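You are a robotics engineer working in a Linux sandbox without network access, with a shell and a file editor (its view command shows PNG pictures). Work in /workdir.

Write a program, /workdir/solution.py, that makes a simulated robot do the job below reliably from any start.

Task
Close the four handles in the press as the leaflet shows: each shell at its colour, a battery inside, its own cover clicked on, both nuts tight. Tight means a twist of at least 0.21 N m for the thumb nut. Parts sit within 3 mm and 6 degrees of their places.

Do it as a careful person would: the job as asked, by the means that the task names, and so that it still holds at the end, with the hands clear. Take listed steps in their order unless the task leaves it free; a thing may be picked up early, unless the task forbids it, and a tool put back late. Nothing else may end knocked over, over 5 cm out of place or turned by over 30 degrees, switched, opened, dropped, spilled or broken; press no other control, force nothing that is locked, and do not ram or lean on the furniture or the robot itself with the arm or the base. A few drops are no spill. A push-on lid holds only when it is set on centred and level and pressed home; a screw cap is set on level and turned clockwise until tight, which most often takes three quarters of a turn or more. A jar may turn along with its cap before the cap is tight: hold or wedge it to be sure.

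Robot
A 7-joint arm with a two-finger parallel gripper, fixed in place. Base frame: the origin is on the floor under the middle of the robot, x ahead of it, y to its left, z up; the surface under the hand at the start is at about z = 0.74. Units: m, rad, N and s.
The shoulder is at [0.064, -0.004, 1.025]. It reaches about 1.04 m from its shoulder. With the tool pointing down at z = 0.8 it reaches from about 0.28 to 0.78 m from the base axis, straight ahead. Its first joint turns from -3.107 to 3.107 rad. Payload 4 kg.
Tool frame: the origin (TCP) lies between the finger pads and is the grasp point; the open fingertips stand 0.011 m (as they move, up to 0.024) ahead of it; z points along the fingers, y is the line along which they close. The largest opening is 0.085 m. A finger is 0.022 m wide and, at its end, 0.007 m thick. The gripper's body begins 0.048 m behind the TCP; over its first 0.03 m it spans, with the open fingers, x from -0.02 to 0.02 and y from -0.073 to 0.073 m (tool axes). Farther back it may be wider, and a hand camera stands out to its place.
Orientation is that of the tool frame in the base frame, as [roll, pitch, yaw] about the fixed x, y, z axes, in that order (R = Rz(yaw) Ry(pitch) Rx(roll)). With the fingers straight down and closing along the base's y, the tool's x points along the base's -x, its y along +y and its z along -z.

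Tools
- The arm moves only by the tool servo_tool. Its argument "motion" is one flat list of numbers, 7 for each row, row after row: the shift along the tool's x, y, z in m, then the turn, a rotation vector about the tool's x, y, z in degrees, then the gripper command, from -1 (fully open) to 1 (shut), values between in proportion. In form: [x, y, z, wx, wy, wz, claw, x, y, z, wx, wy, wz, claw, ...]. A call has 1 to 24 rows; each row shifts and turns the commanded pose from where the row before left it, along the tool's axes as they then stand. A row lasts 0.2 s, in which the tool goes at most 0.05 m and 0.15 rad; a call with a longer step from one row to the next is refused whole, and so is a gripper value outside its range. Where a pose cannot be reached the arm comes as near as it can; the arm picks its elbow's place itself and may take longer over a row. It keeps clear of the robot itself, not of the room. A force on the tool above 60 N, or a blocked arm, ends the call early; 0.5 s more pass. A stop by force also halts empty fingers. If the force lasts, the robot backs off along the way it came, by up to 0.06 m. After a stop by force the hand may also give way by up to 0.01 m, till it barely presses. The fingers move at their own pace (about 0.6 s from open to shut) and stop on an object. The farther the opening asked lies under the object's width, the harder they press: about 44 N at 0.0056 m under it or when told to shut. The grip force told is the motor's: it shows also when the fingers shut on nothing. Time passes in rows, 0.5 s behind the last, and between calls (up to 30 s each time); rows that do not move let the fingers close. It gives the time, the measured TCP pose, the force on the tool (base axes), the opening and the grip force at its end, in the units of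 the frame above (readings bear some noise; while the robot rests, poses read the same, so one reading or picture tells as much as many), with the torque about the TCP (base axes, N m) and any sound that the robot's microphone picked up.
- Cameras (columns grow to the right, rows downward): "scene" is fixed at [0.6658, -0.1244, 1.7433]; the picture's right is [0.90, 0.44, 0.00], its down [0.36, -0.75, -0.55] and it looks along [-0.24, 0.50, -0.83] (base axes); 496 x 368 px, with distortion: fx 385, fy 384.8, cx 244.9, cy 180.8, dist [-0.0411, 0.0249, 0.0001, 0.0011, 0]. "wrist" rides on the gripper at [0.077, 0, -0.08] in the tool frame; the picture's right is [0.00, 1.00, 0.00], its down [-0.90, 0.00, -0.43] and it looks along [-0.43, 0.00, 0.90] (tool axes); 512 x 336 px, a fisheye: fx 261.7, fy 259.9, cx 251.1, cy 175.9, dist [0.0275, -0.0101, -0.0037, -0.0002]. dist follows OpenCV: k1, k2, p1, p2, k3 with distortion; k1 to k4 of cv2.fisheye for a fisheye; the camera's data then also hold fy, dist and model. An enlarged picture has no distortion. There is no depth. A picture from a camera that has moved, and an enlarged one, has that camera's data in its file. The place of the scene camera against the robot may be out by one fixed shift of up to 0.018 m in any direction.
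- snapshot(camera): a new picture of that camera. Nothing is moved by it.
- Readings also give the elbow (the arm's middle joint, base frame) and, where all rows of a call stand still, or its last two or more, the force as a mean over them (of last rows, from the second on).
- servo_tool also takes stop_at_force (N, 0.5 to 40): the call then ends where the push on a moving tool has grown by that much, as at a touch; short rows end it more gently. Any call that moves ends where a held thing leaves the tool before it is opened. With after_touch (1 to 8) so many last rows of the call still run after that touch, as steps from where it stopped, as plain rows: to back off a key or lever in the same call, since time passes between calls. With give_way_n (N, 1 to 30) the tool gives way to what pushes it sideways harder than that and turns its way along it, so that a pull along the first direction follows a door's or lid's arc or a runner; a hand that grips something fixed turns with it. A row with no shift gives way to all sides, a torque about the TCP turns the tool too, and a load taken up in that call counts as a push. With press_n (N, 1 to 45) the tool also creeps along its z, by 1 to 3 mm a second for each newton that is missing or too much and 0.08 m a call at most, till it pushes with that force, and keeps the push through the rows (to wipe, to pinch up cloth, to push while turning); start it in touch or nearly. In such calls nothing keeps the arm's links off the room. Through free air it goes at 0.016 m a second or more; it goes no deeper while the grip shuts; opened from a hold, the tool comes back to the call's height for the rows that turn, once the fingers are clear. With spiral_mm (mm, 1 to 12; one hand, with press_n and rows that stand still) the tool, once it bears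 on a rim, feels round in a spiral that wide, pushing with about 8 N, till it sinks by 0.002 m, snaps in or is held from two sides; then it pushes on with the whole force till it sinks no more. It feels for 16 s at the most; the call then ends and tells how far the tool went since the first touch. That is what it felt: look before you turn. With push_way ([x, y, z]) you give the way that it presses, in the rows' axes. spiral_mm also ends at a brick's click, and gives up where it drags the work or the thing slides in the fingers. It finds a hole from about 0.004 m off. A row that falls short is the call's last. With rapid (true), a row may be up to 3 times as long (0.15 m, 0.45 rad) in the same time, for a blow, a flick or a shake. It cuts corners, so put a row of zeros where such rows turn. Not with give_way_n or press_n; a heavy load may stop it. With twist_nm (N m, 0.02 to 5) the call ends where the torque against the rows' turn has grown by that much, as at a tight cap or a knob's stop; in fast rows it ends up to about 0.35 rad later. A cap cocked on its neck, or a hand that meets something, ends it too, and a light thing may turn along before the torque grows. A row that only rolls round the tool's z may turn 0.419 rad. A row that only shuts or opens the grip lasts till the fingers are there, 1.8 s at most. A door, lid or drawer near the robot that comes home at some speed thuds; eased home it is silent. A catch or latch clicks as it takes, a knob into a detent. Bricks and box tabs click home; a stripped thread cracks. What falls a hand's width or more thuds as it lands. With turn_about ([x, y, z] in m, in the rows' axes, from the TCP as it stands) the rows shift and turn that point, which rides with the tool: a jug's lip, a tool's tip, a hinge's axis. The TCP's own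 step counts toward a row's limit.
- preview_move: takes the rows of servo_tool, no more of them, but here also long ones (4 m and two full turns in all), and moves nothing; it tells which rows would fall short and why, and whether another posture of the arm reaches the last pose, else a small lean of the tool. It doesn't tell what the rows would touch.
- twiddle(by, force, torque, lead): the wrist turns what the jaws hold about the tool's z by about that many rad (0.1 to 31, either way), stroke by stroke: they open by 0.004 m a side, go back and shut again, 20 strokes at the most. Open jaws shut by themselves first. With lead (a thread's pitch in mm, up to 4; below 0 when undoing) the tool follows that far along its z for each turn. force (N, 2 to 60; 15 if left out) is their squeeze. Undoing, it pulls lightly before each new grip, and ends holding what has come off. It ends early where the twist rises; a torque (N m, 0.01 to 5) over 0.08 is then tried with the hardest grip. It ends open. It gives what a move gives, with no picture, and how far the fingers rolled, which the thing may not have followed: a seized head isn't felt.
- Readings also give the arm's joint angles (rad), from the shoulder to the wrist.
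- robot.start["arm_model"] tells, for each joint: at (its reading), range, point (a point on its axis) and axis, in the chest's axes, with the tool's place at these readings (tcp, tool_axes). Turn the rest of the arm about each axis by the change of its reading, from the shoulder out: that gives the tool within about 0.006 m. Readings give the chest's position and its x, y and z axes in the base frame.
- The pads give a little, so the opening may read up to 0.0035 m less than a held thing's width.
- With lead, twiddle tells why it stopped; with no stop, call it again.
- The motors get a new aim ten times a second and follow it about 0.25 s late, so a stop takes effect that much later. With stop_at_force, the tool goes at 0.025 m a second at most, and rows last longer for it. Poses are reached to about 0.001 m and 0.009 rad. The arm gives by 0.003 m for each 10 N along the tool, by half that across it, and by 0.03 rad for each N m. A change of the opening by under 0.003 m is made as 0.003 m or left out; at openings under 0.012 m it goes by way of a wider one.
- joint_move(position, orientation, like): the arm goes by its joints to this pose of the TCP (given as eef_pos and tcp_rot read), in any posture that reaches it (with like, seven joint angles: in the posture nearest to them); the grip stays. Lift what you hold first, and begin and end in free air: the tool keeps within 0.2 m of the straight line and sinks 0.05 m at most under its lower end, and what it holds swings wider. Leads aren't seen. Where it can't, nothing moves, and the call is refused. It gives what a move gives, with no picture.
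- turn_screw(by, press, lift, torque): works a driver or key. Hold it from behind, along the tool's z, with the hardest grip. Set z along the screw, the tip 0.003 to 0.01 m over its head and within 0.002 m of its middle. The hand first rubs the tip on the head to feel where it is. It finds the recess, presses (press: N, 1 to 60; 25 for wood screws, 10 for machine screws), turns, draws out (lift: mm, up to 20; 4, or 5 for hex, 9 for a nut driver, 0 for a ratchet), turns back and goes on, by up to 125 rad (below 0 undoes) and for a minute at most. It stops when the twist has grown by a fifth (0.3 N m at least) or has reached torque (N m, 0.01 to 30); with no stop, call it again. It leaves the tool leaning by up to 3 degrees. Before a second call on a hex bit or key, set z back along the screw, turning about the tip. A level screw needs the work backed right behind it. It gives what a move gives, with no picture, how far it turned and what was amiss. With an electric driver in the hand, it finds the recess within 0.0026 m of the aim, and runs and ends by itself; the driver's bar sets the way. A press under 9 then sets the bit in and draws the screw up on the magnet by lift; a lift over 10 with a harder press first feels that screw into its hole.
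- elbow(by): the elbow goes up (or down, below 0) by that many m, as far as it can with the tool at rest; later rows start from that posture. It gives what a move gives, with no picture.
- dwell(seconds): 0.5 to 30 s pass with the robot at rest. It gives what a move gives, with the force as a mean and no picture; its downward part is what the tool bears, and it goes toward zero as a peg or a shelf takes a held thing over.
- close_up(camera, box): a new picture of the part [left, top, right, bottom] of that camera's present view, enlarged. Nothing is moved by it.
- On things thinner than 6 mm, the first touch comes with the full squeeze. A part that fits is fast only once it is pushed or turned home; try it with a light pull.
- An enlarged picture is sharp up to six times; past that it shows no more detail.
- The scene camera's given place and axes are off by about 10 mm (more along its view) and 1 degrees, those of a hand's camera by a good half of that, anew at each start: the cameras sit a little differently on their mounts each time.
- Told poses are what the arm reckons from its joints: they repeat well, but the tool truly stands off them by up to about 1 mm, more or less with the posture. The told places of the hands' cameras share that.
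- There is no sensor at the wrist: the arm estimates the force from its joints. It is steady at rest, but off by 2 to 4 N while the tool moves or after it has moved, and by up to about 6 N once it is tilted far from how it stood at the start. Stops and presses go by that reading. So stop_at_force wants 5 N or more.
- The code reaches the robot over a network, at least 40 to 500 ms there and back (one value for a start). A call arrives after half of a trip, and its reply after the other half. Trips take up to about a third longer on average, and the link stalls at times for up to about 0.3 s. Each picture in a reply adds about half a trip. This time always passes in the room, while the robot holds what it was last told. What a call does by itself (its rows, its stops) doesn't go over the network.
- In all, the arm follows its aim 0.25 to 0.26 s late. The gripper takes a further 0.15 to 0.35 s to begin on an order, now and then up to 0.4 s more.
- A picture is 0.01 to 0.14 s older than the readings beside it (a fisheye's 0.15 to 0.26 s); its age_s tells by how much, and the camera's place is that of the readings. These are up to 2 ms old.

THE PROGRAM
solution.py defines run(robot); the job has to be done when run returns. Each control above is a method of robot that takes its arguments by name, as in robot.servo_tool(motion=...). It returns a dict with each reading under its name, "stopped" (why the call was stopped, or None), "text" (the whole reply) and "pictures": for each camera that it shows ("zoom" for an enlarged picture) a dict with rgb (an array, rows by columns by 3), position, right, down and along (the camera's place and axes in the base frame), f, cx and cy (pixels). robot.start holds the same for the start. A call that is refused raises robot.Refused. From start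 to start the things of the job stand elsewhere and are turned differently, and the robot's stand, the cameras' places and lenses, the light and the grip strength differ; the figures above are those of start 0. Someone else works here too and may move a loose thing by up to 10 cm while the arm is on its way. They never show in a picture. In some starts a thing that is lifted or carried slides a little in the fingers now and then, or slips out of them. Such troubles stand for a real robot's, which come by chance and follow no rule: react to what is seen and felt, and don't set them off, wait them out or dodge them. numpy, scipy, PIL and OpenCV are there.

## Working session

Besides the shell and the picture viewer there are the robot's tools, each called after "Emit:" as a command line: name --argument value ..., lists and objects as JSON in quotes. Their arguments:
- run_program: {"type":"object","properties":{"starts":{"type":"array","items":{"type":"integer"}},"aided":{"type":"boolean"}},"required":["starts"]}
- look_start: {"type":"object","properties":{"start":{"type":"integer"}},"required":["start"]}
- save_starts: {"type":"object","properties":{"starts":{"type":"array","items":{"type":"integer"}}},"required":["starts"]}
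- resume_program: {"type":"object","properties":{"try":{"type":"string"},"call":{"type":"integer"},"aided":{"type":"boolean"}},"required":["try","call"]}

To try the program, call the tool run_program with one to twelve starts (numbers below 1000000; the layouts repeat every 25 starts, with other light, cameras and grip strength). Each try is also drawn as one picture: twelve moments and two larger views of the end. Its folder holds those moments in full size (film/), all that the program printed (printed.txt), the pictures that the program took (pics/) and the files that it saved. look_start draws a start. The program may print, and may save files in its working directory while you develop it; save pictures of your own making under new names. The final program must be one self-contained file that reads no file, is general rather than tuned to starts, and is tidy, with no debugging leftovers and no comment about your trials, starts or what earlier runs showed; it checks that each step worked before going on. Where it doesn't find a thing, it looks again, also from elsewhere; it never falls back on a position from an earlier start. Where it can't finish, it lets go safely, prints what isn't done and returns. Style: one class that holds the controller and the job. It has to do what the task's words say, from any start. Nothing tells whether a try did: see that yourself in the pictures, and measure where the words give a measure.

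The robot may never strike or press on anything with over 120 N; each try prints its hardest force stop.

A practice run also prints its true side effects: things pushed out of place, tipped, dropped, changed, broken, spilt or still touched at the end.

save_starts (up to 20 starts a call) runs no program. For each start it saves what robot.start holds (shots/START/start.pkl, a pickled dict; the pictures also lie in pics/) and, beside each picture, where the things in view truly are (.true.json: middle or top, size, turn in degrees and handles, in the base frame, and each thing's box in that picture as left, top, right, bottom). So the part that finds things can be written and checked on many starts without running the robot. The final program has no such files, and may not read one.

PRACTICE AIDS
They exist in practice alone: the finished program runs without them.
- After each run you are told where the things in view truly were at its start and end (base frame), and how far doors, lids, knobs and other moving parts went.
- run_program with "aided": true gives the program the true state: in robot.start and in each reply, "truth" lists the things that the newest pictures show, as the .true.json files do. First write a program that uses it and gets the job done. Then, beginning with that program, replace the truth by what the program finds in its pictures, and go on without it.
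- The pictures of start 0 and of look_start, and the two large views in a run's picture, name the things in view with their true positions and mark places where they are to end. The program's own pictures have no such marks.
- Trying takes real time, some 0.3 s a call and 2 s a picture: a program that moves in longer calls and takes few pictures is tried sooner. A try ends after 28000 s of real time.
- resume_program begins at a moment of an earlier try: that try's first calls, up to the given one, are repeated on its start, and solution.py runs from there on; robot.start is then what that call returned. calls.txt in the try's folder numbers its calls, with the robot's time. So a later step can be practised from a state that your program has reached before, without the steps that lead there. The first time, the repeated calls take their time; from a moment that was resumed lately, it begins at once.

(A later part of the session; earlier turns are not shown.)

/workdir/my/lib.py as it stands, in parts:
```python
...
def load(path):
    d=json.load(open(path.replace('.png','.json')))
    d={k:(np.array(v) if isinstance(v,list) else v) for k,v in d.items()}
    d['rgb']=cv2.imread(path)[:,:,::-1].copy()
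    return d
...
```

View /workdir/my/m.png

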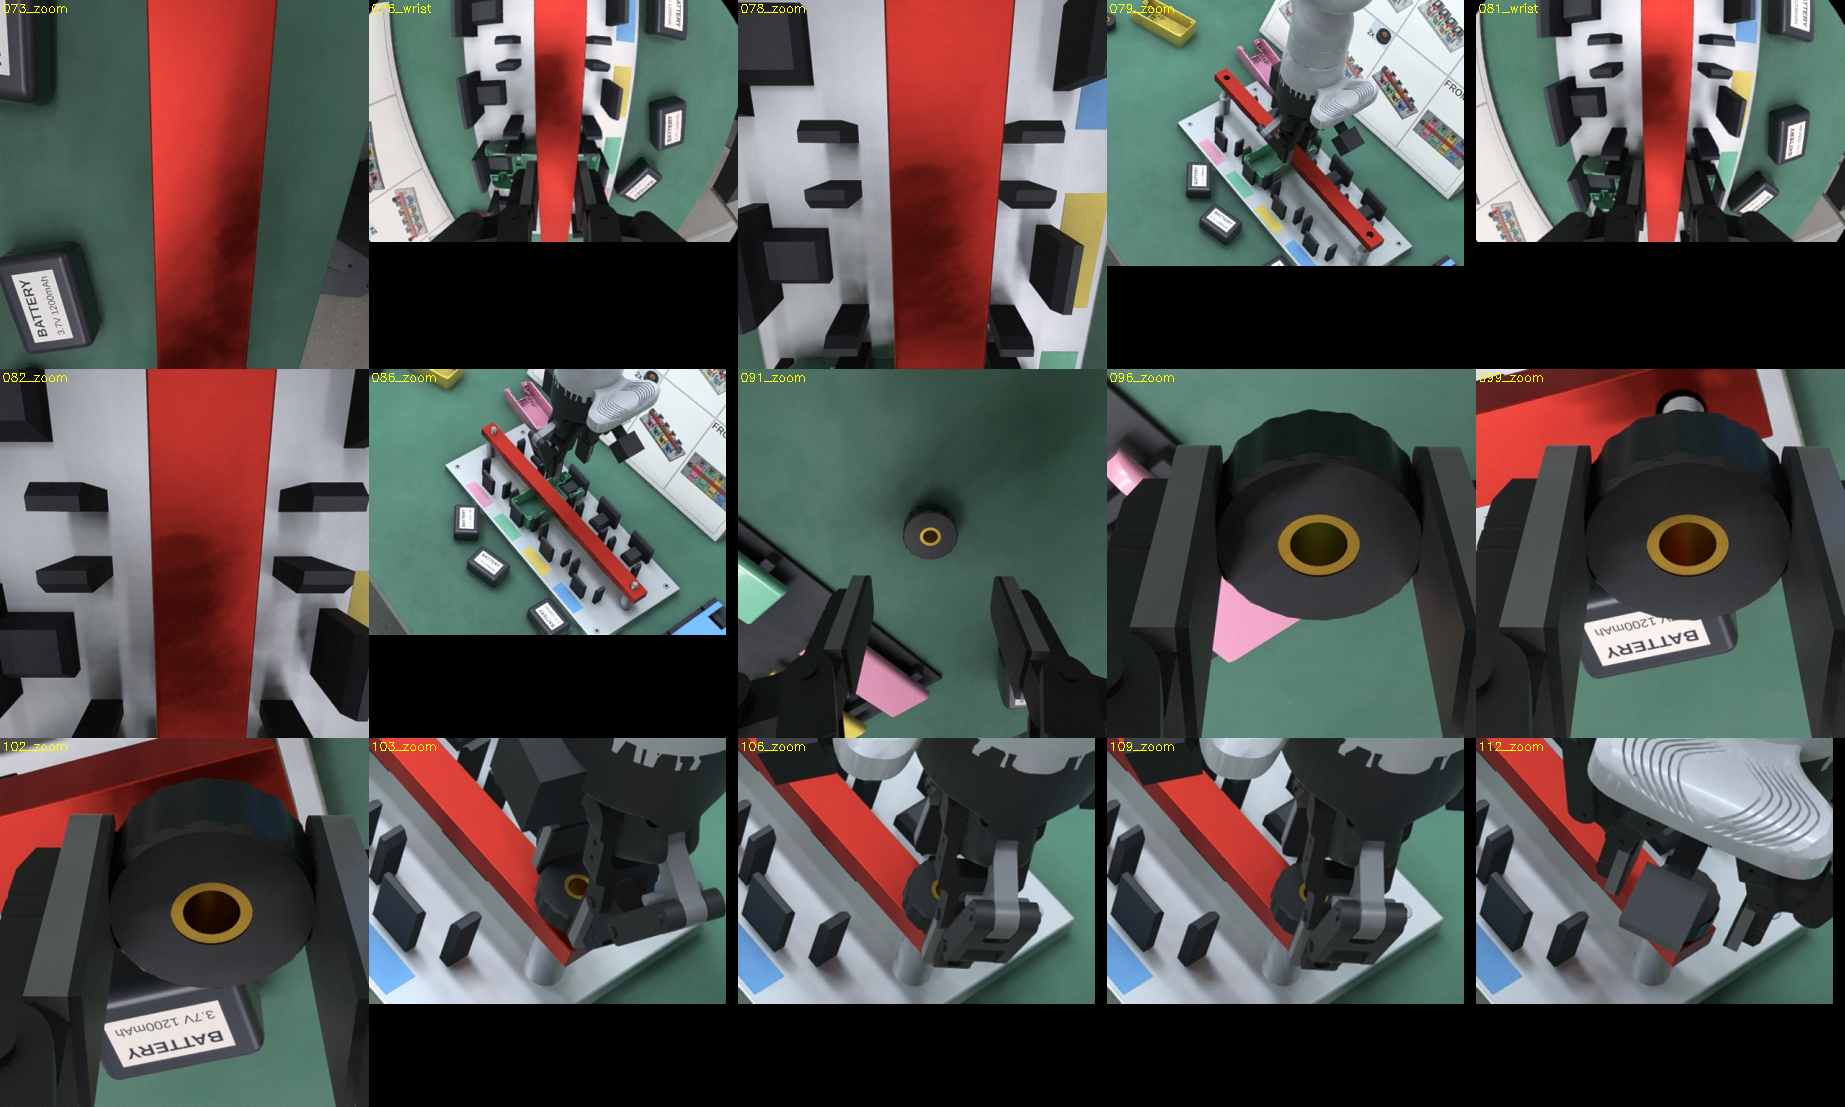

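```bash
cd /workdir; ls; ls my runs shots; cat my/lib.py; cat my/exlib.py
```

```text
my
pics
runs
shots
solution.py
start0
my:
D2.npy
ba0.py
chk3.py
ex1.pkl
ex2.pkl
ex3.pkl
ex4.pkl
exlib.py
lib.py
m.png
m2.png
mont.py
o1.py
o2.py
parts0.py
pfit.py
pq.pkl
pq1.pkl
pq2.pkl
press0.py
press1.py
press2.py
scenes.png
sq.pkl
wrists.png

runs:
002_start1
003_start1
004_start2
005_start2
006_start2
007_start2
008_start2

shots:
0
1
10
11
2
3
4
5
6
7
8
9
import json,cv2,numpy as np,pickle
from scipy.spatial.transform import Rotation as Rot
np.set_printoptions(precision=4,suppress=True,linewidth=160)
def load(path):
    d=json.load(open(path.replace('.png','.json')))
    d={k:(np.array(v) if isinstance(v,list) else v) for k,v in d.items()}
    d['rgb']=cv2.imread(path)[:,:,::-1].copy()
    return d
def camT(p):
    T=np.eye(4);T[:3,:3]=Rot.from_matrix(np.c_[p['right'],p['down'],p['along']]).as_matrix();T[:3,3]=p['position'];return T
def proj_cam(p,X):
    X=np.atleast_2d(X); f=p['f'];fy=p.get('fy',f)
    m=p.get('model')
    if m=='fisheye':
        r=np.hypot(X[:,0],X[:,1])+1e-12;th=np.arctan2(r,X[:,2]);k=p['dist'];t2=th*th
        s=th*(1+t2*(k[0]+t2*(k[1]+t2*(k[2]+t2*k[3]))))/r
        x,y=X[:,0]*s,X[:,1]*s
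    else:
        x,y=X[:,0]/X[:,2],X[:,1]/X[:,2]
        if m:
            k1,k2,p1,p2,k3=p['dist'];r2=x*x+y*y;g=1+r2*(k1+r2*(k2+r2*k3))
            x,y=x*g+2*p1*x*y+p2*(r2+2*x*x),y*g+p1*(r2+2*y*y)+2*p2*x*y
    return np.c_[f*x+p['cx']-0.5,fy*y+p['cy']-0.5]
def proj(p,X,T=None):
    T=camT(p) if T is None else T
    return proj_cam(p,(np.atleast_2d(X)-T[:3,3])@T[:3,:3])
def rays_cam(p,uv):
    uv=np.atleast_2d(uv).astype(float)+0.5;f=p['f'];fy=p.get('fy',f);m=p.get('model')
    K=np.array([[f,0,p['cx']],[0,fy,p['cy']],[0,0,1]])
    if m=='fisheye': xy=cv2.fisheye.undistortPoints(uv[:,None],K,np.array(p['dist'],float))[:,0]
    elif m: xy=cv2.undistortPoints(uv[:,None],K,np.array(p['dist'],float))[:,0]
    else: xy=(uv-[p['cx'],p['cy']])/[f,fy]
    return np.c_[xy,np.ones(len(xy))]
def onplane(p,uv,z,T=None):
    T=camT(p) if T is None else T
    d=rays_cam(p,uv)@T[:3,:3].T
    return T[:3,3]+d*((z-T[2,3])/d[:,2])[:,None]
def se3(v):
    T=np.eye(4);T[:3,:3]=Rot.from_rotvec(v[3:6]).as_matrix();T[:3,3]=v[:3];return T
def planar(x,y,z,a=0): return se3([x,y,z,0,0,a])
def app(T,X): return np.asarray(X)@T[:3,:3].T+T[:3,3]
def ortho(p,Tc,To,xr,yr,z,res,grid=None):
    xs=np.arange(xr[0],xr[1],res);ys=np.arange(yr[0],yr[1],res)
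    Y,X=np.meshgrid(ys,xs)
    uv=proj(p,app(To,np.c_[X.ravel(),Y.ravel(),np.full(X.size,z)]),Tc).astype(np.float32)
    im=cv2.remap(np.ascontiguousarray(p['rgb'][:,:,::-1]),uv[:,0].reshape(X.shape),uv[:,1].reshape(X.shape),cv2.INTER_CUBIC)
    if grid:
        for x in np.arange(np.ceil(xr[0]/grid),xr[1]/grid)*grid:
            r=int(round((x-xr[0])/res)); im[r,::4]=(0,0,255); cv2.putText(im,'%g'%round(x*1e3,1),(0,r-1),0,0.35,(0,255,255))
        for y in np.arange(np.ceil(yr[0]/grid),yr[1]/grid)*grid:
            r=int(round((y-yr[0])/res)); im[::4,min(r,im.shape[1]-1)]=(0,0,255); cv2.putText(im,'%g'%round(y*1e3,1),(r+1,10),0,0.35,(0,255,255))
    return im
import numpy as np, pickle
from scipy.spatial.transform import Rotation as Rot
np.set_printoptions(precision=4,suppress=True,linewidth=160)
def se3(v):
    T=np.eye(4);T[:3,:3]=Rot.from_rotvec(v[3:6]).as_matrix();T[:3,3]=v[:3];return T
def planar(x,y,z,a=0): return se3([x,y,z,0,0,a])
DOWN=np.diag([1,-1,-1,1.])
def tip(w): return 0.024-0.05715*(0.996-np.sqrt(1-(w/0.1143-0.09)**2))
class C:
    def __init__(s,robot):
        s.r=robot; s.last=robot.start; s.claw=-1; s.log=[]; s.m=robot.start.get('arm_model'); s.b=np.zeros(3)
        w=robot.start['pictures']['wrist'];s.b=w['position']-(s.pose()@[0.077,0,-0.08,1])[:3];s.cmd=s.pose();print('bias',s.b)
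    def pose(s):
        T=np.eye(4);T[:3,3]=s.last['eef_pos']+s.b;T[:3,:3]=Rot.from_euler('xyz',s.last['tcp_rot']).as_matrix();return T
    def fk(s,q):
        m=s.m;T=np.eye(4);T[:3,3]=s.r.start['chest position'];T[:3,:3]=np.array(s.r.start['chest axes']).T;ax=[];pt=[]
        for a,p,d in zip(m['axis'],m['point'],np.array(q)-m['at']):
            a=np.array(a)/np.linalg.norm(a);ax.append(T[:3,:3]@a);pt.append(T[:3,:3]@p+T[:3,3])
            E=se3([0,0,0,*(a*d)]);E[:3,3]=p-E[:3,:3]@p;T=T@E
        M=np.eye(4);M[:3,:3]=np.array(m['tool_axes']).T;M[:3,3]=m['tcp'];T=T@M
        ax=np.array(ax);return T,np.vstack([np.cross(ax,T[:3,3]-np.array(pt)).T,ax.T])
    def ik(s,T):
        az=np.arctan2(T[1,3],T[0,3]-0.06);yaw=np.arctan2(T[1,0],T[0,0])
        q0=np.array([az,0.8,0,1.4,0,0.9,(yaw-az+np.pi)%(2*np.pi)-np.pi]);q=q0.copy()
        for i in range(40):
            F,J=s.fk(q);e=np.r_[T[:3,3]-F[:3,3],Rot.from_matrix(T[:3,:3]@F[:3,:3].T).as_rotvec()]
            J[:,2]=0;q=q+np.clip(J.T@np.linalg.solve(J@J.T+1e-4*np.eye(6),e),-.3,.3)
        return q,np.abs(e).max()
    def jm(s,T):
        q,e=s.ik(T);print('ik',q,e)
        s.last=s.r.joint_move(position=(T[:3,3]-s.b).tolist(),orientation=Rot.from_matrix(T[:3,:3]).as_euler('xyz').tolist(),like=q.tolist());s.rep('jm',T);s.cmd=T.copy()
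    def rep(s,tag,T=None):
        l=s.last;P=s.pose();o=''
        if T is not None: o='err %s %s'%(((P[:3,3]-T[:3,3])*1e3).round(1),np.degrees(Rot.from_matrix(P[:3,:3]@T[:3,:3].T).as_rotvec()).round(2))
        extra={k:v for k,v in l.items() if k[:7]!='stopped' and k not in('stopped','text','time','eef_pos','tcp_rot','contact_force','moment','grip_width','grip_force','joint angles','elbow','chest position','chest axes','pictures','truth','mean force',"joints allow a turn about the tool's z of")}
        print(tag,l['time'],'z',P[2,3],o,'F',l.get('mean force',l['contact_force']),'w',l['grip_width'],l['grip_force'],(l['stopped'] or '')[:60],extra or '')
    def go(s,T,settle=2,v=0.045,tag='go',**kw):
        T0=s.cmd;p=T[:3,3];p0=T0[:3,3];R0=Rot.from_matrix(T0[:3,:3]);R=Rot.from_matrix(T[:3,:3])
        rv=(R0.inv()*R).as_rotvec()
        n=int(max(np.ceil(np.linalg.norm(p-p0)/v),np.ceil(np.linalg.norm(rv)/0.14),1))
        rows=[];Rc=R0
        for i in range(n):
            rows.append([*Rc.inv().apply((p-p0)/n),*np.degrees(rv/n),s.claw]);Rc=Rc*Rot.from_rotvec(rv/n)
        rows+=[[0]*6+[s.claw]]*settle
        for i in range(0,len(rows),24):
            s.last=s.r.servo_tool(motion=[float(x) for r in rows[i:i+24] for x in r],**kw)
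            if s.last['stopped']: break
        s.cmd=T.copy()
        if s.last['stopped']:
            d=(p-p0)/np.linalg.norm(p-p0);s.cmd[:3,3]=p0+d*((s.pose()[:3,3]-p0)@d)
        s.rep(tag,T)
    def grip(s,w,n=3):
        s.claw=float(np.clip(1-2*w/0.085,-1,1));s.last=s.r.servo_tool(motion=([0]*6+[s.claw])*n);s.rep('grip %.3f'%w)
    def shot(s,tag,boxes=(),raw=True):
        e=dict(tag=tag,read={k:v for k,v in s.last.items() if k not in('pictures',)},pics=[s.r.snapshot(camera='wrist')['pictures']['wrist']] if raw else [])
        for b in boxes:
            e['pics'].append(s.r.close_up(camera='wrist',box=list(b))['pictures']['zoom'])
        s.log.append(e)
    def side(s,X,half=35):
        p=s.r.start['pictures']['scene'];d=np.array(X)-p['position'];z=d@p['along'];u=d@p['right']/z*p['f']+p['cx'];v=d@p['down']/z*p['f']+p['cy']
        s.r.close_up(camera='scene',box=[int(u-half*1.33),int(v-half),int(u+half*1.33),int(v+half)])
def up(T,h): return planar(0,0,h)@T
```

```bash
cd /workdir; cat my/pfit.py; cat my/press0.py; cat my/parts0.py; cat my/chk3.py; cat my/mont.py
```

```text
import sys;sys.path.insert(0,'my')
from lib import *
from scipy.optimize import least_squares
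from scipy.ndimage import map_coordinates,gaussian_filter1d
def hull(V,Tc):
    X=(V-Tc[:3,3])@Tc[:3,:3]; xy=(X[:,:2]/X[:,2:]).astype(np.float32)
    return cv2.convexHull(xy,returnPoints=False)[:,0],xy
def fingers_mask(p):
    # generous mask of the open fingers in this picture
    out=[]
    for s in (-1,1):
        V=np.array([[x,s*y,z] for x in(-0.014,0.014) for y,z in((0.039,0.016),(0.055,0.016),(0.08,-0.04),(0.035,-0.04))])
        Rc=np.array([[0,1,0],[-0.903,0,-0.43],[-0.43,0,0.903]])
        X=(V-[0.077,0,-0.08])@Rc.T
        X=app(np.linalg.inv(se3(p.get('D',np.zeros(6)))),X)
        out.append(cv2.convexHull((X[:,:2]/X[:,2:]).astype(np.float32))[:,0])
    return out
def inside(poly,q,m):
    e=np.roll(poly,-1,0)-poly;n=np.c_[e[:,1],-e[:,0]];n/=np.linalg.norm(n,axis=1)[:,None]+1e-12
    n*=np.sign(np.sum(n*(poly-poly.mean(0)),1))[:,None]
    return (np.einsum('kj,nkj->nk',n,q[:,None]-poly[None])).max(1)<m
def samples(parts,p,Tc,To,step=0.002,margin=3):
    """parts: list of (V, pol, occl). returns part idx, a, b, t"""
    H=[hull(app(To,V),Tc) for V,_,_ in parts];out=[]
    fm=fingers_mask(p) if p.get('fingers',True) else []
    for k,(V,pol,occ) in enumerate(parts):
        if pol is None: continue
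        idx,xy=H[k];rows=[]
        for a,b in zip(idx,np.roll(idx,-1)):
            Ln=np.linalg.norm(V[a]-V[b]);n=max(int(Ln/step),1)
            if len(V)<20 and np.linalg.norm(xy[a]-xy[b])*p['f']<5: continue
            rows+=[(k,a,b,(i+0.5)/n) for i in range(n)]
        if not rows: continue
        r=np.array(rows);a=r[:,1].astype(int);b=r[:,2].astype(int);t=r[:,3:]
        X=(app(To,V[a]*(1-t)+V[b]*t)-Tc[:3,3])@Tc[:3,:3];q=X[:,:2]/X[:,2:];ok=np.ones(len(r),bool)
        if len(V)<20: ok&=(np.linalg.norm(q-xy[a],axis=1)*p['f']>2)&(np.linalg.norm(q-xy[b],axis=1)*p['f']>2)
        for j,(W,_,o) in enumerate(parts):
            if j!=k and o: ok&=~inside(H[j][1][H[j][0]],q,margin/p['f'])
        for poly in fm: ok&=~inside(poly,q,0)
        out.append(r[ok])
    return np.vstack(out)
def search(p,img,Tc,X,tang,cen,pol,rng):
    uv=proj(p,X,Tc);d=proj(p,X+tang*1e-3,Tc)-uv;d/=np.linalg.norm(d,axis=1)[:,None]+1e-12
    n=np.c_[d[:,1],-d[:,0]];n*=np.sign(np.sum(n*(uv-proj(p,cen,Tc)),1))[:,None]
    s=np.arange(-rng-2,rng+2.01,0.25);h,w=img.shape[:2]
    prof=0
    for o in(-1,0,1):
        Q=uv[:,None]+n[:,None]*s[None,:,None]+d[:,None]*o
        prof=prof+cv2.remap(img,Q[...,0].astype(np.float32),Q[...,1].astype(np.float32),cv2.INTER_CUBIC)/3
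    g=gaussian_filter1d(prof,3,axis=1,order=1)*4
    G=np.where(pol[:,None]==0,np.linalg.norm(g,axis=2)/1.7,g.mean(2)*pol[:,None])[:,7:-7]
    k=G[:,1:-1].argmax(1)+1;i=np.arange(len(k));a,b,c=G[i,k-1],G[i,k],G[i,k+1]
    off=s[7:-7][k]+0.25*0.5*(a-c)/np.minimum(a-2*b+c,-1e-9)
    ok=(b>=a)&(b>=c)&(b>4)&(uv.min(1)>rng+3)&(uv[:,0]<w-rng-4)&(uv[:,1]<h-rng-4)
    return uv+n*off[:,None],n,ok
def fit(model,prm,free,views,rngs,step=0.002,verbose=True,lin=False,prior={}):
    """prm holds mm / mrad. D0..D5 camera correction; x,y,z,a object pose"""
    prm=dict(prm)
    def poses(q):
        return se3(np.array([q['D%d'%i] for i in range(6)])*1e-3),se3(np.array([q['x'],q['y'],q['z'],0,0,q['a']])*1e-3)@se3(np.array([0,0,0,q.get('rx',0),q.get('ry',0),0])*1e-3)
    T=[camT(p) for p in views]
    for rng in rngs:
        D,To=poses(prm);parts=model(prm);off=np.cumsum([0]+[len(V) for V,_,_ in parts]);obs=[]
        VV=np.vstack([V for V,_,_ in parts]);cen=np.array([V.mean(0) for V,_,_ in parts]);pols=np.array([q or 0 for _,q,_ in parts])
        for p,Tt in zip(views,T):
            p['D']=np.array([prm['D%d'%i] for i in range(6)])*1e-3
            r=samples(parts,p,Tt@D,To,step);k=r[:,0].astype(int);a=off[k]+r[:,1].astype(int);b=off[k]+r[:,2].astype(int);t=r[:,3:]
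            W=app(To,VV);X=W[a]*(1-t)+W[b]*t;tg=W[b]-W[a];tg/=np.linalg.norm(tg,axis=1)[:,None]
            img=p['rgb'].astype(np.float32)
            if lin: img=(img/255)**2.2*255
            uv,n,ok=search(p,img,Tt@D,X,tg,app(To,cen[k]),pols[k],rng)
            obs.append((a[ok],b[ok],t[ok],uv[ok],n[ok],pols[k][ok]))
        def res(v,split=False):
            q=dict(prm);q.update(zip(free,v));D,To=poses(q);W=app(To,np.vstack([V for V,_,_ in model(q)]));o=[]
            for i,(p,Tt,(a,b,t,uv,n,pol)) in enumerate(zip(views,T,obs)):
                g=p.get('grp')
                E=se3(np.array([q.get('e%s_%d'%(g,j),0) for j in range(6)])*1e-3)
                o.append(np.sum((proj(p,W[a]*(1-t)+W[b]*t,Tt@D@E)-uv+[q.get('du'+str(p.get('model')),0),q.get('dv'+str(p.get('model')),0)])*n,1)-pol*q.get('bias'+str(p.get('model')),0))
            return o if split else np.concatenate(o+[[(q[k]-m)/s for k,(m,s) in prior.items()]])
        r=least_squares(res,[prm[k] for k in free],loss='soft_l1',f_scale=max(rng/8,0.25),max_nfev=12)
        prm.update(zip(free,r.x))
        if verbose: print(rng,len(r.fun),'med',np.median(abs(r.fun)).round(3))
    if verbose: print([round(float(np.median(abs(o))),2) if len(o) else None for o in res(r.x,True)]); print({k:round(float(prm[k]),2) for k in free if k[0]!='e' or '_' not in k})
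    return prm,poses(prm),obs
def draw(p,Tc,To,parts,scale=2,obs=None):
    im=cv2.resize(np.ascontiguousarray(p['rgb'][:,:,::-1]),None,fx=scale,fy=scale,interpolation=cv2.INTER_CUBIC)
    for V,_,_ in parts:
        W=app(To,V);idx,_=hull(W,Tc)
        for a,b in zip(idx,np.roll(idx,-1)):
            uv=(proj(p,np.linspace(W[a],W[b],8),Tc)+0.5)*scale-0.5
            cv2.polylines(im,[(uv*16).astype(np.int32)],False,(0,0,255),1,cv2.LINE_AA,4)
    return im
def circ(x,y,z,r,n=24):
    a=np.arange(n)*2*np.pi/n;return np.c_[x+r*np.cos(a),y+r*np.sin(a),np.full(n,z)]
def rect(x0,x1,y0,y1,z): return np.array([[x0,y0,z],[x1,y0,z],[x1,y1,z],[x0,y1,z]],float)
from pfit import *
def press(q):
    P=[];z=0
    P.append((rect(-q['px'],q['px'],-q['py'],q['py'],0),-1,False))
    for sx in(-1,1):
        for sy in(-1,1): P.append((circ(sx*q['sx'],sy*q['sy'],q['sz'],q['sr']),1,False))
    for k in(-1.5,-0.5,0.5,1.5):
        y=k*q['pitch']
        P.append((rect(q['l0'],q['l1'],y-q['lw'],y+q['lw'],q['lz']),0,False))
        for s in(-1,1):
            prof=[(q['gi'],0),(q['go'],0),(q['go'],q['gh']),(q['gt'],q['gh']),(q['gi'],q['gc'])]
            for x in(q['g1'],q['g2']):
                P.append((np.array([[x+d*q['gw'],y+s*a,b] for d in(-1,1) for a,b in prof]),1,True))
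        for x,s,w in((q['n0'],-1,q['nw']),(q['f0'],1,q['fw'])):
            prof=[(0,0),(q['et'],0),(q['et'],q['eh']),(q['ett'],q['eh']),(0,q['ec'])]
            P.append((np.array([[x+s*a,y+d*w,b] for d in(-1,1) for a,b in prof]),1,True))
        P.append((np.vstack([rect(q['b0'],q['f0'],y-q['bw'],y+q['bw'],h) for h in(0,q['bc'])]+[rect(q['b0']+3,q['f0'],y-q['bw']+3,y+q['bw']-3,q['bc']+4)]),1,True))
    for s in(-1,1):
        P.append((np.vstack([circ(q['tx'],s*q['ty'],h,q['tr']) for h in(0,q['th'])]),None,True))
        P.append((np.vstack([circ(q['tx'],s*q['ty'],h,4) for h in(q['th'],q['tt'])]),None,True))
    return [(V*1e-3,a,b) for V,a,b in P]
if __name__=='__main__':
    L=pickle.load(open('my/ex1.pkl','rb'))
    D=np.load('my/D2.npy')*1e3
    q=dict(px=75,py=180,sx=62.5,sy=167,sz=0,sr=1.8,pitch=70,l0=-72,l1=-55.5,lw=24,lz=0,gi=22.8,go=27.5,gh=36,gt=25.5,gc=30,g1=-34,g2=30,gw=5,n0=-45.5,nw=12,f0=62,fw=20,et=5,eh=36,ett=3,ec=30,b0=39,bw=10.3,bc=8,tx=-3,ty=160,tr=9,th=33,tt=60,x=555,y=19.5,z=752,a=0,biasNone=0,biasfisheye=0,duNone=0,dvNone=0,dufisheye=0,dvfisheye=0)
    geo=list(q)
    q.update({'D%d'%i:D[i] for i in range(6)})
    for g,e in enumerate(L):
        for p in e['pics']: p['grp']=g
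    views=[p for e in L for p in e['pics'][1:]]
    free=[k for k in geo if k not in('tx','ty','tr','th','tt','biasNone','biasfisheye','duNone','dvNone','dufisheye','dvfisheye','sz','lz')]
    q,(Dm,To),obs=fit(press,q,free,[e['pics'][1] for e in L],[6,4,3],0.003)
    q,(Dm,To),obs=fit(press,q,free+['D%d'%i for i in range(6)]+['biasNone'],views,[5,3],0.003)
    pickle.dump(q,open('my/pq.pkl','wb'))
    from mont import mont
    mont([draw(p,camT(p)@Dm,To,press(q),1.9) for p in(L[4]['pics'][1],L[8]['pics'][4])],'my/m.png',2)
from pfit import *
from mont import mont
def shell(q):
    P=[];h=q['h']
    for s in(-1,1):
        P.append((rect(-49,37,s*q['wi'],s*q['wo'],h),-1,False))
        P.append((circ(q['cx'],s*q['cy'],q['cz'],q['cr']),-1,False))
        P.append((circ(q['fx'],s*q['fy'],q['fz'],q['fr']),-1,False))
        P.append((rect(q['t0'],q['t1'],s*13,s*17,q['tz']),-1,False))
        P.append((rect(44.5,50,s*q['i0'],s*q['i1'],q['tz']),-1,False))
    P.append((rect(-52.5,q['ei'],-19,19,h),-1,False))
    P.append((rect(q['w0'],q['w1'],-10.5,10.5,q['wz']),-1,False))
    P.append((circ(q['mx'],q['my'],q['mz'],2),-1,False))
    return [(V*1e-3,a,b) for V,a,b in P]
def cover(q):
    prof=lambda y0,y1:0
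    side=[(q['w'],0),(q['w'],q['h1']),(q['w']-q['r']*0.29,q['h1']+(q['h']-q['h1'])*0.71),(q['w']-q['r'],q['h'])]
    body=[[x,s*y,z] for s in(-1,1) for y,z in side for x in(q['x0']+(q['sl']*z/q['h']),q['n'])]
    P=[(np.array(body),0,True)]
    for s in(-1,1):
        P.append((np.array([[x,s*y,z] for y,z in side+[(q['ni'],q['h']),(q['ni'],0)] for x in(15,q['x1'])]+[[q['x2'],s*y,z] for y in(q['ni'],q['w']) for z in(0,q['h2'])]),0,True))
    return [(V*1e-3,a,b) for V,a,b in P]
if __name__=='__main__':
    L=pickle.load(open('my/ex2.pkl','rb'))
    q0=pickle.load(open('my/pq2.pkl','rb'));D={'D%d'%i:q0['D%d'%i] for i in range(6)}
    for g,e in enumerate(L):
        for p in e['pics']: p['grp']=g
    q=dict(D,x=458.2,y=270.05,tz=15.7,z=740,a=np.radians(-96)*1e3,h=27,wi=20.5,wo=22,cx=-47.7,cy=16.8,cz=26,cr=2.05,fx=45.8,fy=16.5,fz=17.5,fr=2.3,t0=50.4,t1=52,i0=11.7,i1=12.9,ei=-51.4,w0=27.3,w1=28.5,wz=8,mx=12.2,my=15.5,mz=16.5)
    E=['e%d_%d'%(g,j) for g in range(7) for j in range(6)];q.update({k:0 for k in E})
    prior={k:(0,0.4 if int(k[-1])<3 else 1) for k in E}
    views=[e['pics'][1] for e in L[:7]]
    q,(Dm,To),obs=fit(shell,q,['x','y','a','z']+E,views,[3,3],0.001,lin=True,prior=prior)
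    q,(Dm,To),obs=fit(shell,q,[k for k in q if k[0]!='D' and k!='h'],views,[3,3,2,2],0.001,lin=True,prior=prior)
    pickle.dump(q,open('my/sq.pkl','wb'))
    ims=[draw(p,camT(p)@Dm@se3(np.array([q['e%d_%d'%(p['grp'],j)] for j in range(6)])*1e-3),To,shell(q),1.25) for p in(views[1],views[3],views[5])]
    q=dict(D,x=465,y=-229.7,z=752.5,a=25,w=22,h=6,h1=1,r=4,x0=-51,sl=0,n=20.6,ni=12.8,x1=44,x2=51.5,h2=3)
    E=['e%d_%d'%(g,j) for g in range(13,18) for j in range(6)];q.update({k:0 for k in E})
    prior={k:(0,0.4 if int(k[-1])<3 else 1) for k in E};prior['h']=(6,0.3);prior['h1']=(1.5,0.1);prior['r']=(4,0.2);prior['h2']=(2,0.2)
    views=[dict(e['pics'][1]) for e in L[13:18]]
    for p in views:
        c=p['rgb'].astype(float);m=((c[...,0]-c[...,2])>22)&((c[...,1]-c[...,2])>18);m=cv2.morphologyEx(m.astype(np.uint8),cv2.MORPH_CLOSE,np.ones((1,1)))
        p['orig']=p['rgb'];p['rgb']=np.dstack([cv2.GaussianBlur(m*255.,(0,0),1)**(1/2.2)*255**(1-1/2.2)]*3).astype(np.uint8)
    q,(Dm,To),obs=fit(cover,q,[k for k in q if k[0]!='D' and k!='x0'],views,[14,14,10,6,4],0.001,lin=True,prior=prior)
    for p in views:p['rgb']=p['orig']
    ims+=[draw(p,camT(p)@Dm@se3(np.array([q['e%d_%d'%(p['grp'],j)] for j in range(6)])*1e-3),To,cover(q),1.25) for p in(views[1],views[2],views[4])]
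    mont(ims,'my/m.png',3)
from pfit import *
from parts0 import shell,cover
from press0 import press
L=pickle.load(open('my/ex3.pkl','rb'))
q0=pickle.load(open('my/pq2.pkl','rb'));D={'D%d'%i:q0['D%d'%i] for i in range(6)}
q0={k:v for k,v in q0.items() if not(k[0]=='e' and '_' in k) and k[:2] not in('du','dv','bi')}
sq={k:v for k,v in pickle.load(open('my/sq.pkl','rb')).items() if '_' not in k}
cq=dict(D,w=22,h=6,h1=1.5,r=4.4,x0=-51,sl=0.4,n=20.2,ni=12.95,x1=45.6,x2=51.6,h2=1.9)
bat=lambda q:[(rect(-18,18,-10,10,24)*1e-3,-1,False)]
def tool(e):
    T=np.eye(4);T[:3,3]=e['read']['eef_pos'];T[:3,:3]=Rot.from_euler('xyz',e['read']['tcp_rot']).as_matrix();return T
v6=lambda T:np.r_[T[:3,3]*1e3,np.degrees(Rot.from_matrix(T[:3,:3]).as_rotvec())].round(2)
DOWN=np.diag([1,-1,-1,1.]);inv=np.linalg.inv
for e in L:
    p=dict(e['pics'][1],fingers=False);t=e['tag'];Tt=tool(e)
    print(t,(inv(Tt)@camT(p))[:3,3]*1e3,np.degrees(Rot.from_matrix((inv(Tt)@camT(p))[:3,:3]).as_rotvec()))
    if t.split()[0] in('pre','hand'): Pp=None
    else:
        q,(Dm,Pp),_=fit(lambda q:press(q)[1:],q0,['x','y','z','a'],[p],[4,2,2],lin=True,verbose=False);print('   press',v6(Pp))
    todo=[]
    if t in('hand shell','over nest','in nest'): todo.append((shell,sq,Tt@DOWN@planar(0.0105,0,-0.0345)))
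    if t in('placed shell','placed bat'): todo.append((shell,sq,Pp@planar(0.008,0.035,0)))
    if t in('hand bat','over shell','in shell'): todo.append((bat,D,Tt@DOWN@planar(0,0,-0.035)))
    if t in('placed bat','pushed bat'): todo.append((bat,D,Pp@planar(-0.009,0.035,0.0015)))
    if t in('hand cover','over shell c','on shell'): todo.append((cover,cq,Tt@DOWN@planar(0.015,0,-0.0215)))
    if t in('placed cover','pressed cover'): todo.append((cover,cq,Pp@planar(0.0065,0.035,0.027)))
    for m,q,T in todo:
        v=v6(T);q=dict(q,x=v[0],y=v[1],z=v[2],a=np.radians(v[5])*1e3,rx=0,ry=0)
        q,(Dm,To),_=fit(m,q,['x','y','z','a','rx','ry'],[p],[5,4,2,2],0.001,lin=True,verbose=False,prior=dict(rx=(0,10),ry=(0,30)))
        print('   in tool',v6(inv(Tt@DOWN)@To),'in press',None if Pp is None else v6(inv(Pp)@To))
import sys,cv2,numpy as np
def mont(files,out,cols=3,scale=1.0):
    ims=[cv2.imread(f) if isinstance(f,str) else f for f in files]
    ims=[cv2.resize(i,None,fx=scale,fy=scale,interpolation=cv2.INTER_CUBIC if scale>1 else cv2.INTER_AREA) for i in ims]
    h=max(i.shape[0] for i in ims);w=max(i.shape[1] for i in ims)
    rows=(len(ims)+cols-1)//cols
    o=np.zeros((rows*h,cols*w,3),np.uint8)
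    for k,i in enumerate(ims):
        o[k//cols*h:k//cols*h+i.shape[0],k%cols*w:k%cols*w+i.shape[1]]=i
        if isinstance(files[k],str): cv2.putText(o,files[k].split('/')[-1][:-4],(k%cols*w+2,k//cols*h+12),0,0.4,(0,255,255),1)
    cv2.imwrite(out,o)
if __name__=='__main__':
    mont(sys.argv[4:],sys.argv[1],int(sys.argv[2]),float(sys.argv[3]))
```

```bash
cd /workdir; ls shots/0 shots/0/pics; python3 - <<'E'
import json,pickle
d=json.load(open('shots/3/pics/000_scene.true.json'))
print(json.dumps(d)[:5000])
s=pickle.load(open('shots/3/start.pkl','rb'))
for k,v in s.items():
    if k!='pictures': print(k,v)
for k,v in s['pictures'].items(): print(k,{a:(b if a!='rgb' else b.shape) for a,b in v.items()})
E
python3 my/mont.py my/m.png 4 1.0 shots/{0,1,2,3,4,5,6,7,8,9,10,11}/pics/000_scene.png
```

```text
shots/0:
pics
start.pkl

shots/0/pics:
000_scene.json
000_scene.png
000_scene.true.json
000_wrist.json
000_wrist.png
000_wrist.true.json
{"time_s": 0.0, "things": [{"name": "pink handle shell", "centre": [0.375, 0.588, 0.754], "size": [0.105, 0.044, 0.027], "yaw": -96.0, "tilt": 0, "foot_top_z": [0.74, 0.767], "box": [143, 184, 185, 206]}, {"name": "battery pack", "centre": [0.184, 0.43, 0.752], "size": [0.053, 0.038, 0.024], "yaw": -134.0, "tilt": 0, "foot_top_z": [0.74, 0.764], "box": [206, 247, 231, 273]}, {"name": "green handle shell", "centre": [0.281, 0.484, 0.754], "size": [0.105, 0.044, 0.027], "yaw": 12.0, "tilt": 0, "foot_top_z": [0.74, 0.767], "box": [189, 206, 211, 246]}, {"name": "battery pack", "centre": [0.504, 0.286, 0.752], "size": [0.053, 0.038, 0.024], "yaw": -41.0, "tilt": 0, "foot_top_z": [0.74, 0.764], "box": [266, 152, 286, 172]}, {"name": "yellow handle shell", "centre": [0.257, 0.657, 0.754], "size": [0.105, 0.044, 0.027], "yaw": 8.0, "tilt": 0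, "foot_top_z": [0.74, 0.767], "box": [119, 214, 141, 253]}, {"name": "battery pack", "centre": [0.376, 0.321, 0.752], "size": [0.053, 0.038, 0.024], "yaw": -60.0, "tilt": 0, "foot_top_z": [0.74, 0.764], "box": [252, 187, 276, 206]}, {"name": "blue handle shell", "centre": [0.126, 0.555, 0.754], "size": [0.105, 0.044, 0.027], "yaw": -137.0, "tilt": 0, "foot_top_z": [0.74, 0.767], "box": [141, 257, 183, 303]}, {"name": "battery pack", "centre": [0.545, 0.082, 0.752], "size": [0.053, 0.038, 0.024], "yaw": 145.0, "tilt": 0, "foot_top_z": [0.74, 0.764], "box": [336, 143, 356, 162]}, {"name": "clamp bar", "centre": [0.371, 0.241, 0.748], "size": [0.348, 0.022, 0.017], "yaw": -42.0, "tilt": 0, "foot_top_z": [0.74, 0.757], "box": [246, 160, 336, 243]}, {"name": "pink handle cover", "centre": [0.674, 0.121, 0.756], "size": [0.102, 0.044, 0.006], "yaw": 41.0, "tilt": 0, "foot_top_z": [0.753, 0.759], "box": [311, 111, 345, 134]}, {"name": "green handle cover", "centre": [0.782, 0.216, 0.756], "size": [0.102, 0.044, 0.006], "yaw": 41.0, "tilt": 0, "foot_top_z": [0.753, 0.759], "box": [280, 90, 311, 111]}, {"name": "yellow handle cover", "centre": [0.623, 0.178, 0.756], "size": [0.102, 0.044, 0.006], "yaw": 41.0, "tilt": 0, "foot_top_z": [0.753, 0.759], "box": [294, 121, 328, 145]}, {"name": "blue handle cover", "centre": [0.732, 0.273, 0.756], "size": [0.102, 0.044, 0.006], "yaw": 41.0, "tilt": 0, "foot_top_z": [0.753, 0.759], "box": [263, 99, 295, 120]}, {"name": "thumb nut", "centre": [0.195, 0.79, 0.748], "size": [0.032, 0.032, 0.017], "yaw": 48.0, "tilt": 0, "foot_top_z": [0.74, 0.757], "box": [64, 246, 80, 260]}, {"name": "thumb nut", "centre": [0.863, 0.132, 0.748], "size": [0.032, 0.032, 0.017], "yaw": 16.0, "tilt": 0, "foot_top_z": [0.74, 0.757], "box": [313, 82, 323, 90]}]}
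stopped None
text time: 0.0
eef_pos: [0.4552, -0.0625, 1.1052]
tcp_rot: [3.141, 0.0, -3.14]
contact_force: [0.0, 0.0, 0.0]
moment: [0.0, 0.0, 0.0]
grip_width: 0.0851
grip_force: 0.0
joint angles: [0.155, 0.209, 0.408, 1.443, -0.084, 1.506, -2.892]
elbow: [0.1499, 0.0079, 1.4359]
chest position: [-0.0002, -0.0001, 1.0249]
chest axes: [[1.0, 0.0004, 0.0], [-0.0004, 1.0, 0.0], [0.0, 0.0, 1.0]]
time 0.0
eef_pos [0.4552, -0.0625, 1.1052]
tcp_rot [3.141, 0.0, -3.14]
contact_force [0.0, 0.0, 0.0]
moment [0.0, 0.0, 0.0]
grip_width 0.0851
grip_force 0.0
joint angles [0.155, 0.209, 0.408, 1.443, -0.084, 1.506, -2.892]
elbow [0.1499, 0.0079, 1.4359]
chest position [-0.0002, -0.0001, 1.0249]
chest axes [[1.0, 0.0004, 0.0], [-0.0004, 1.0, 0.0], [0.0, 0.0, 1.0]]
arm_model {'at': [0.15551, 0.20979, 0.40771, 1.44286, -0.08325, 1.50639, -2.89131], 'range': [[-3.05433, 3.05433], [-2.19911, 2.19911], [-3.05433, 3.05433], [0.03491, 2.53073], [-3.05433, 3.05433], [-2.04204, 2.04204], [-3.05433, 3.05433]], 'point': [[0.06, 0.0, -0.1284], [0.0608, -0.0053, 0.0], [0.1051, -0.0048, 0.2058], [0.1499, 0.0081, 0.411], [0.353, -0.0371, 0.397], [0.4555, -0.063, 0.3901], [0.4555, -0.0628, 0.2226]], 'axis': [[0.0, 0.0, 1.0], [-0.1548, 0.9879, 0.0], [-0.2058, -0.0323, -0.9781], [0.241, 0.967, -0.0826], [-0.967, 0.2466, 0.0649], [0.2471, 0.969, 0.0003], [0.0005, -0.0005, 1.0]], 'slides': [False, False, False, False, False, False, False], 'tcp': [0.4554, -0.0627, 0.0806], 'tool_axes': [[-1.0, -0.0005, 0.0005], [-0.0005, 1.0, 0.0005], [-0.0005, 0.0005, -1.0]]}
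scene {'position': array([-0.2838,  0.3335,  1.6164]), 'right': array([ 0.019 , -0.9998,  0.    ]), 'down': array([-0.7558, -0.0144, -0.6547]), 'along': array([ 0.6545,  0.0125, -0.7559]), 'f': 407.9, 'cx': 244.9, 'cy': 180.8, 'fy': 407.7, 'dist': array([-0.0411,  0.0249,  0.0001,  0.0011,  0.    ]), 'model': 'radial', 'age_s': 0.107, 'rgb': (368, 496, 3)}
wrist {'position': array([ 0.3787, -0.0616,  1.1852]), 'right': array([-2.8e-03,  1.0e+00,  5.0e-04]), 'down': array([0.9026, 0.0023, 0.4304]), 'along': array([ 0.4304,  0.0016, -0.9026]), 'f': 261.7, 'cx': 251.1, 'cy': 175.9, 'fy': 259.9, 'dist': array([ 0.0275, -0.0101, -0.0037, -0.0002]), 'model': 'fisheye', 'age_s': 0.21, 'rgb': (336, 512, 3)}
```

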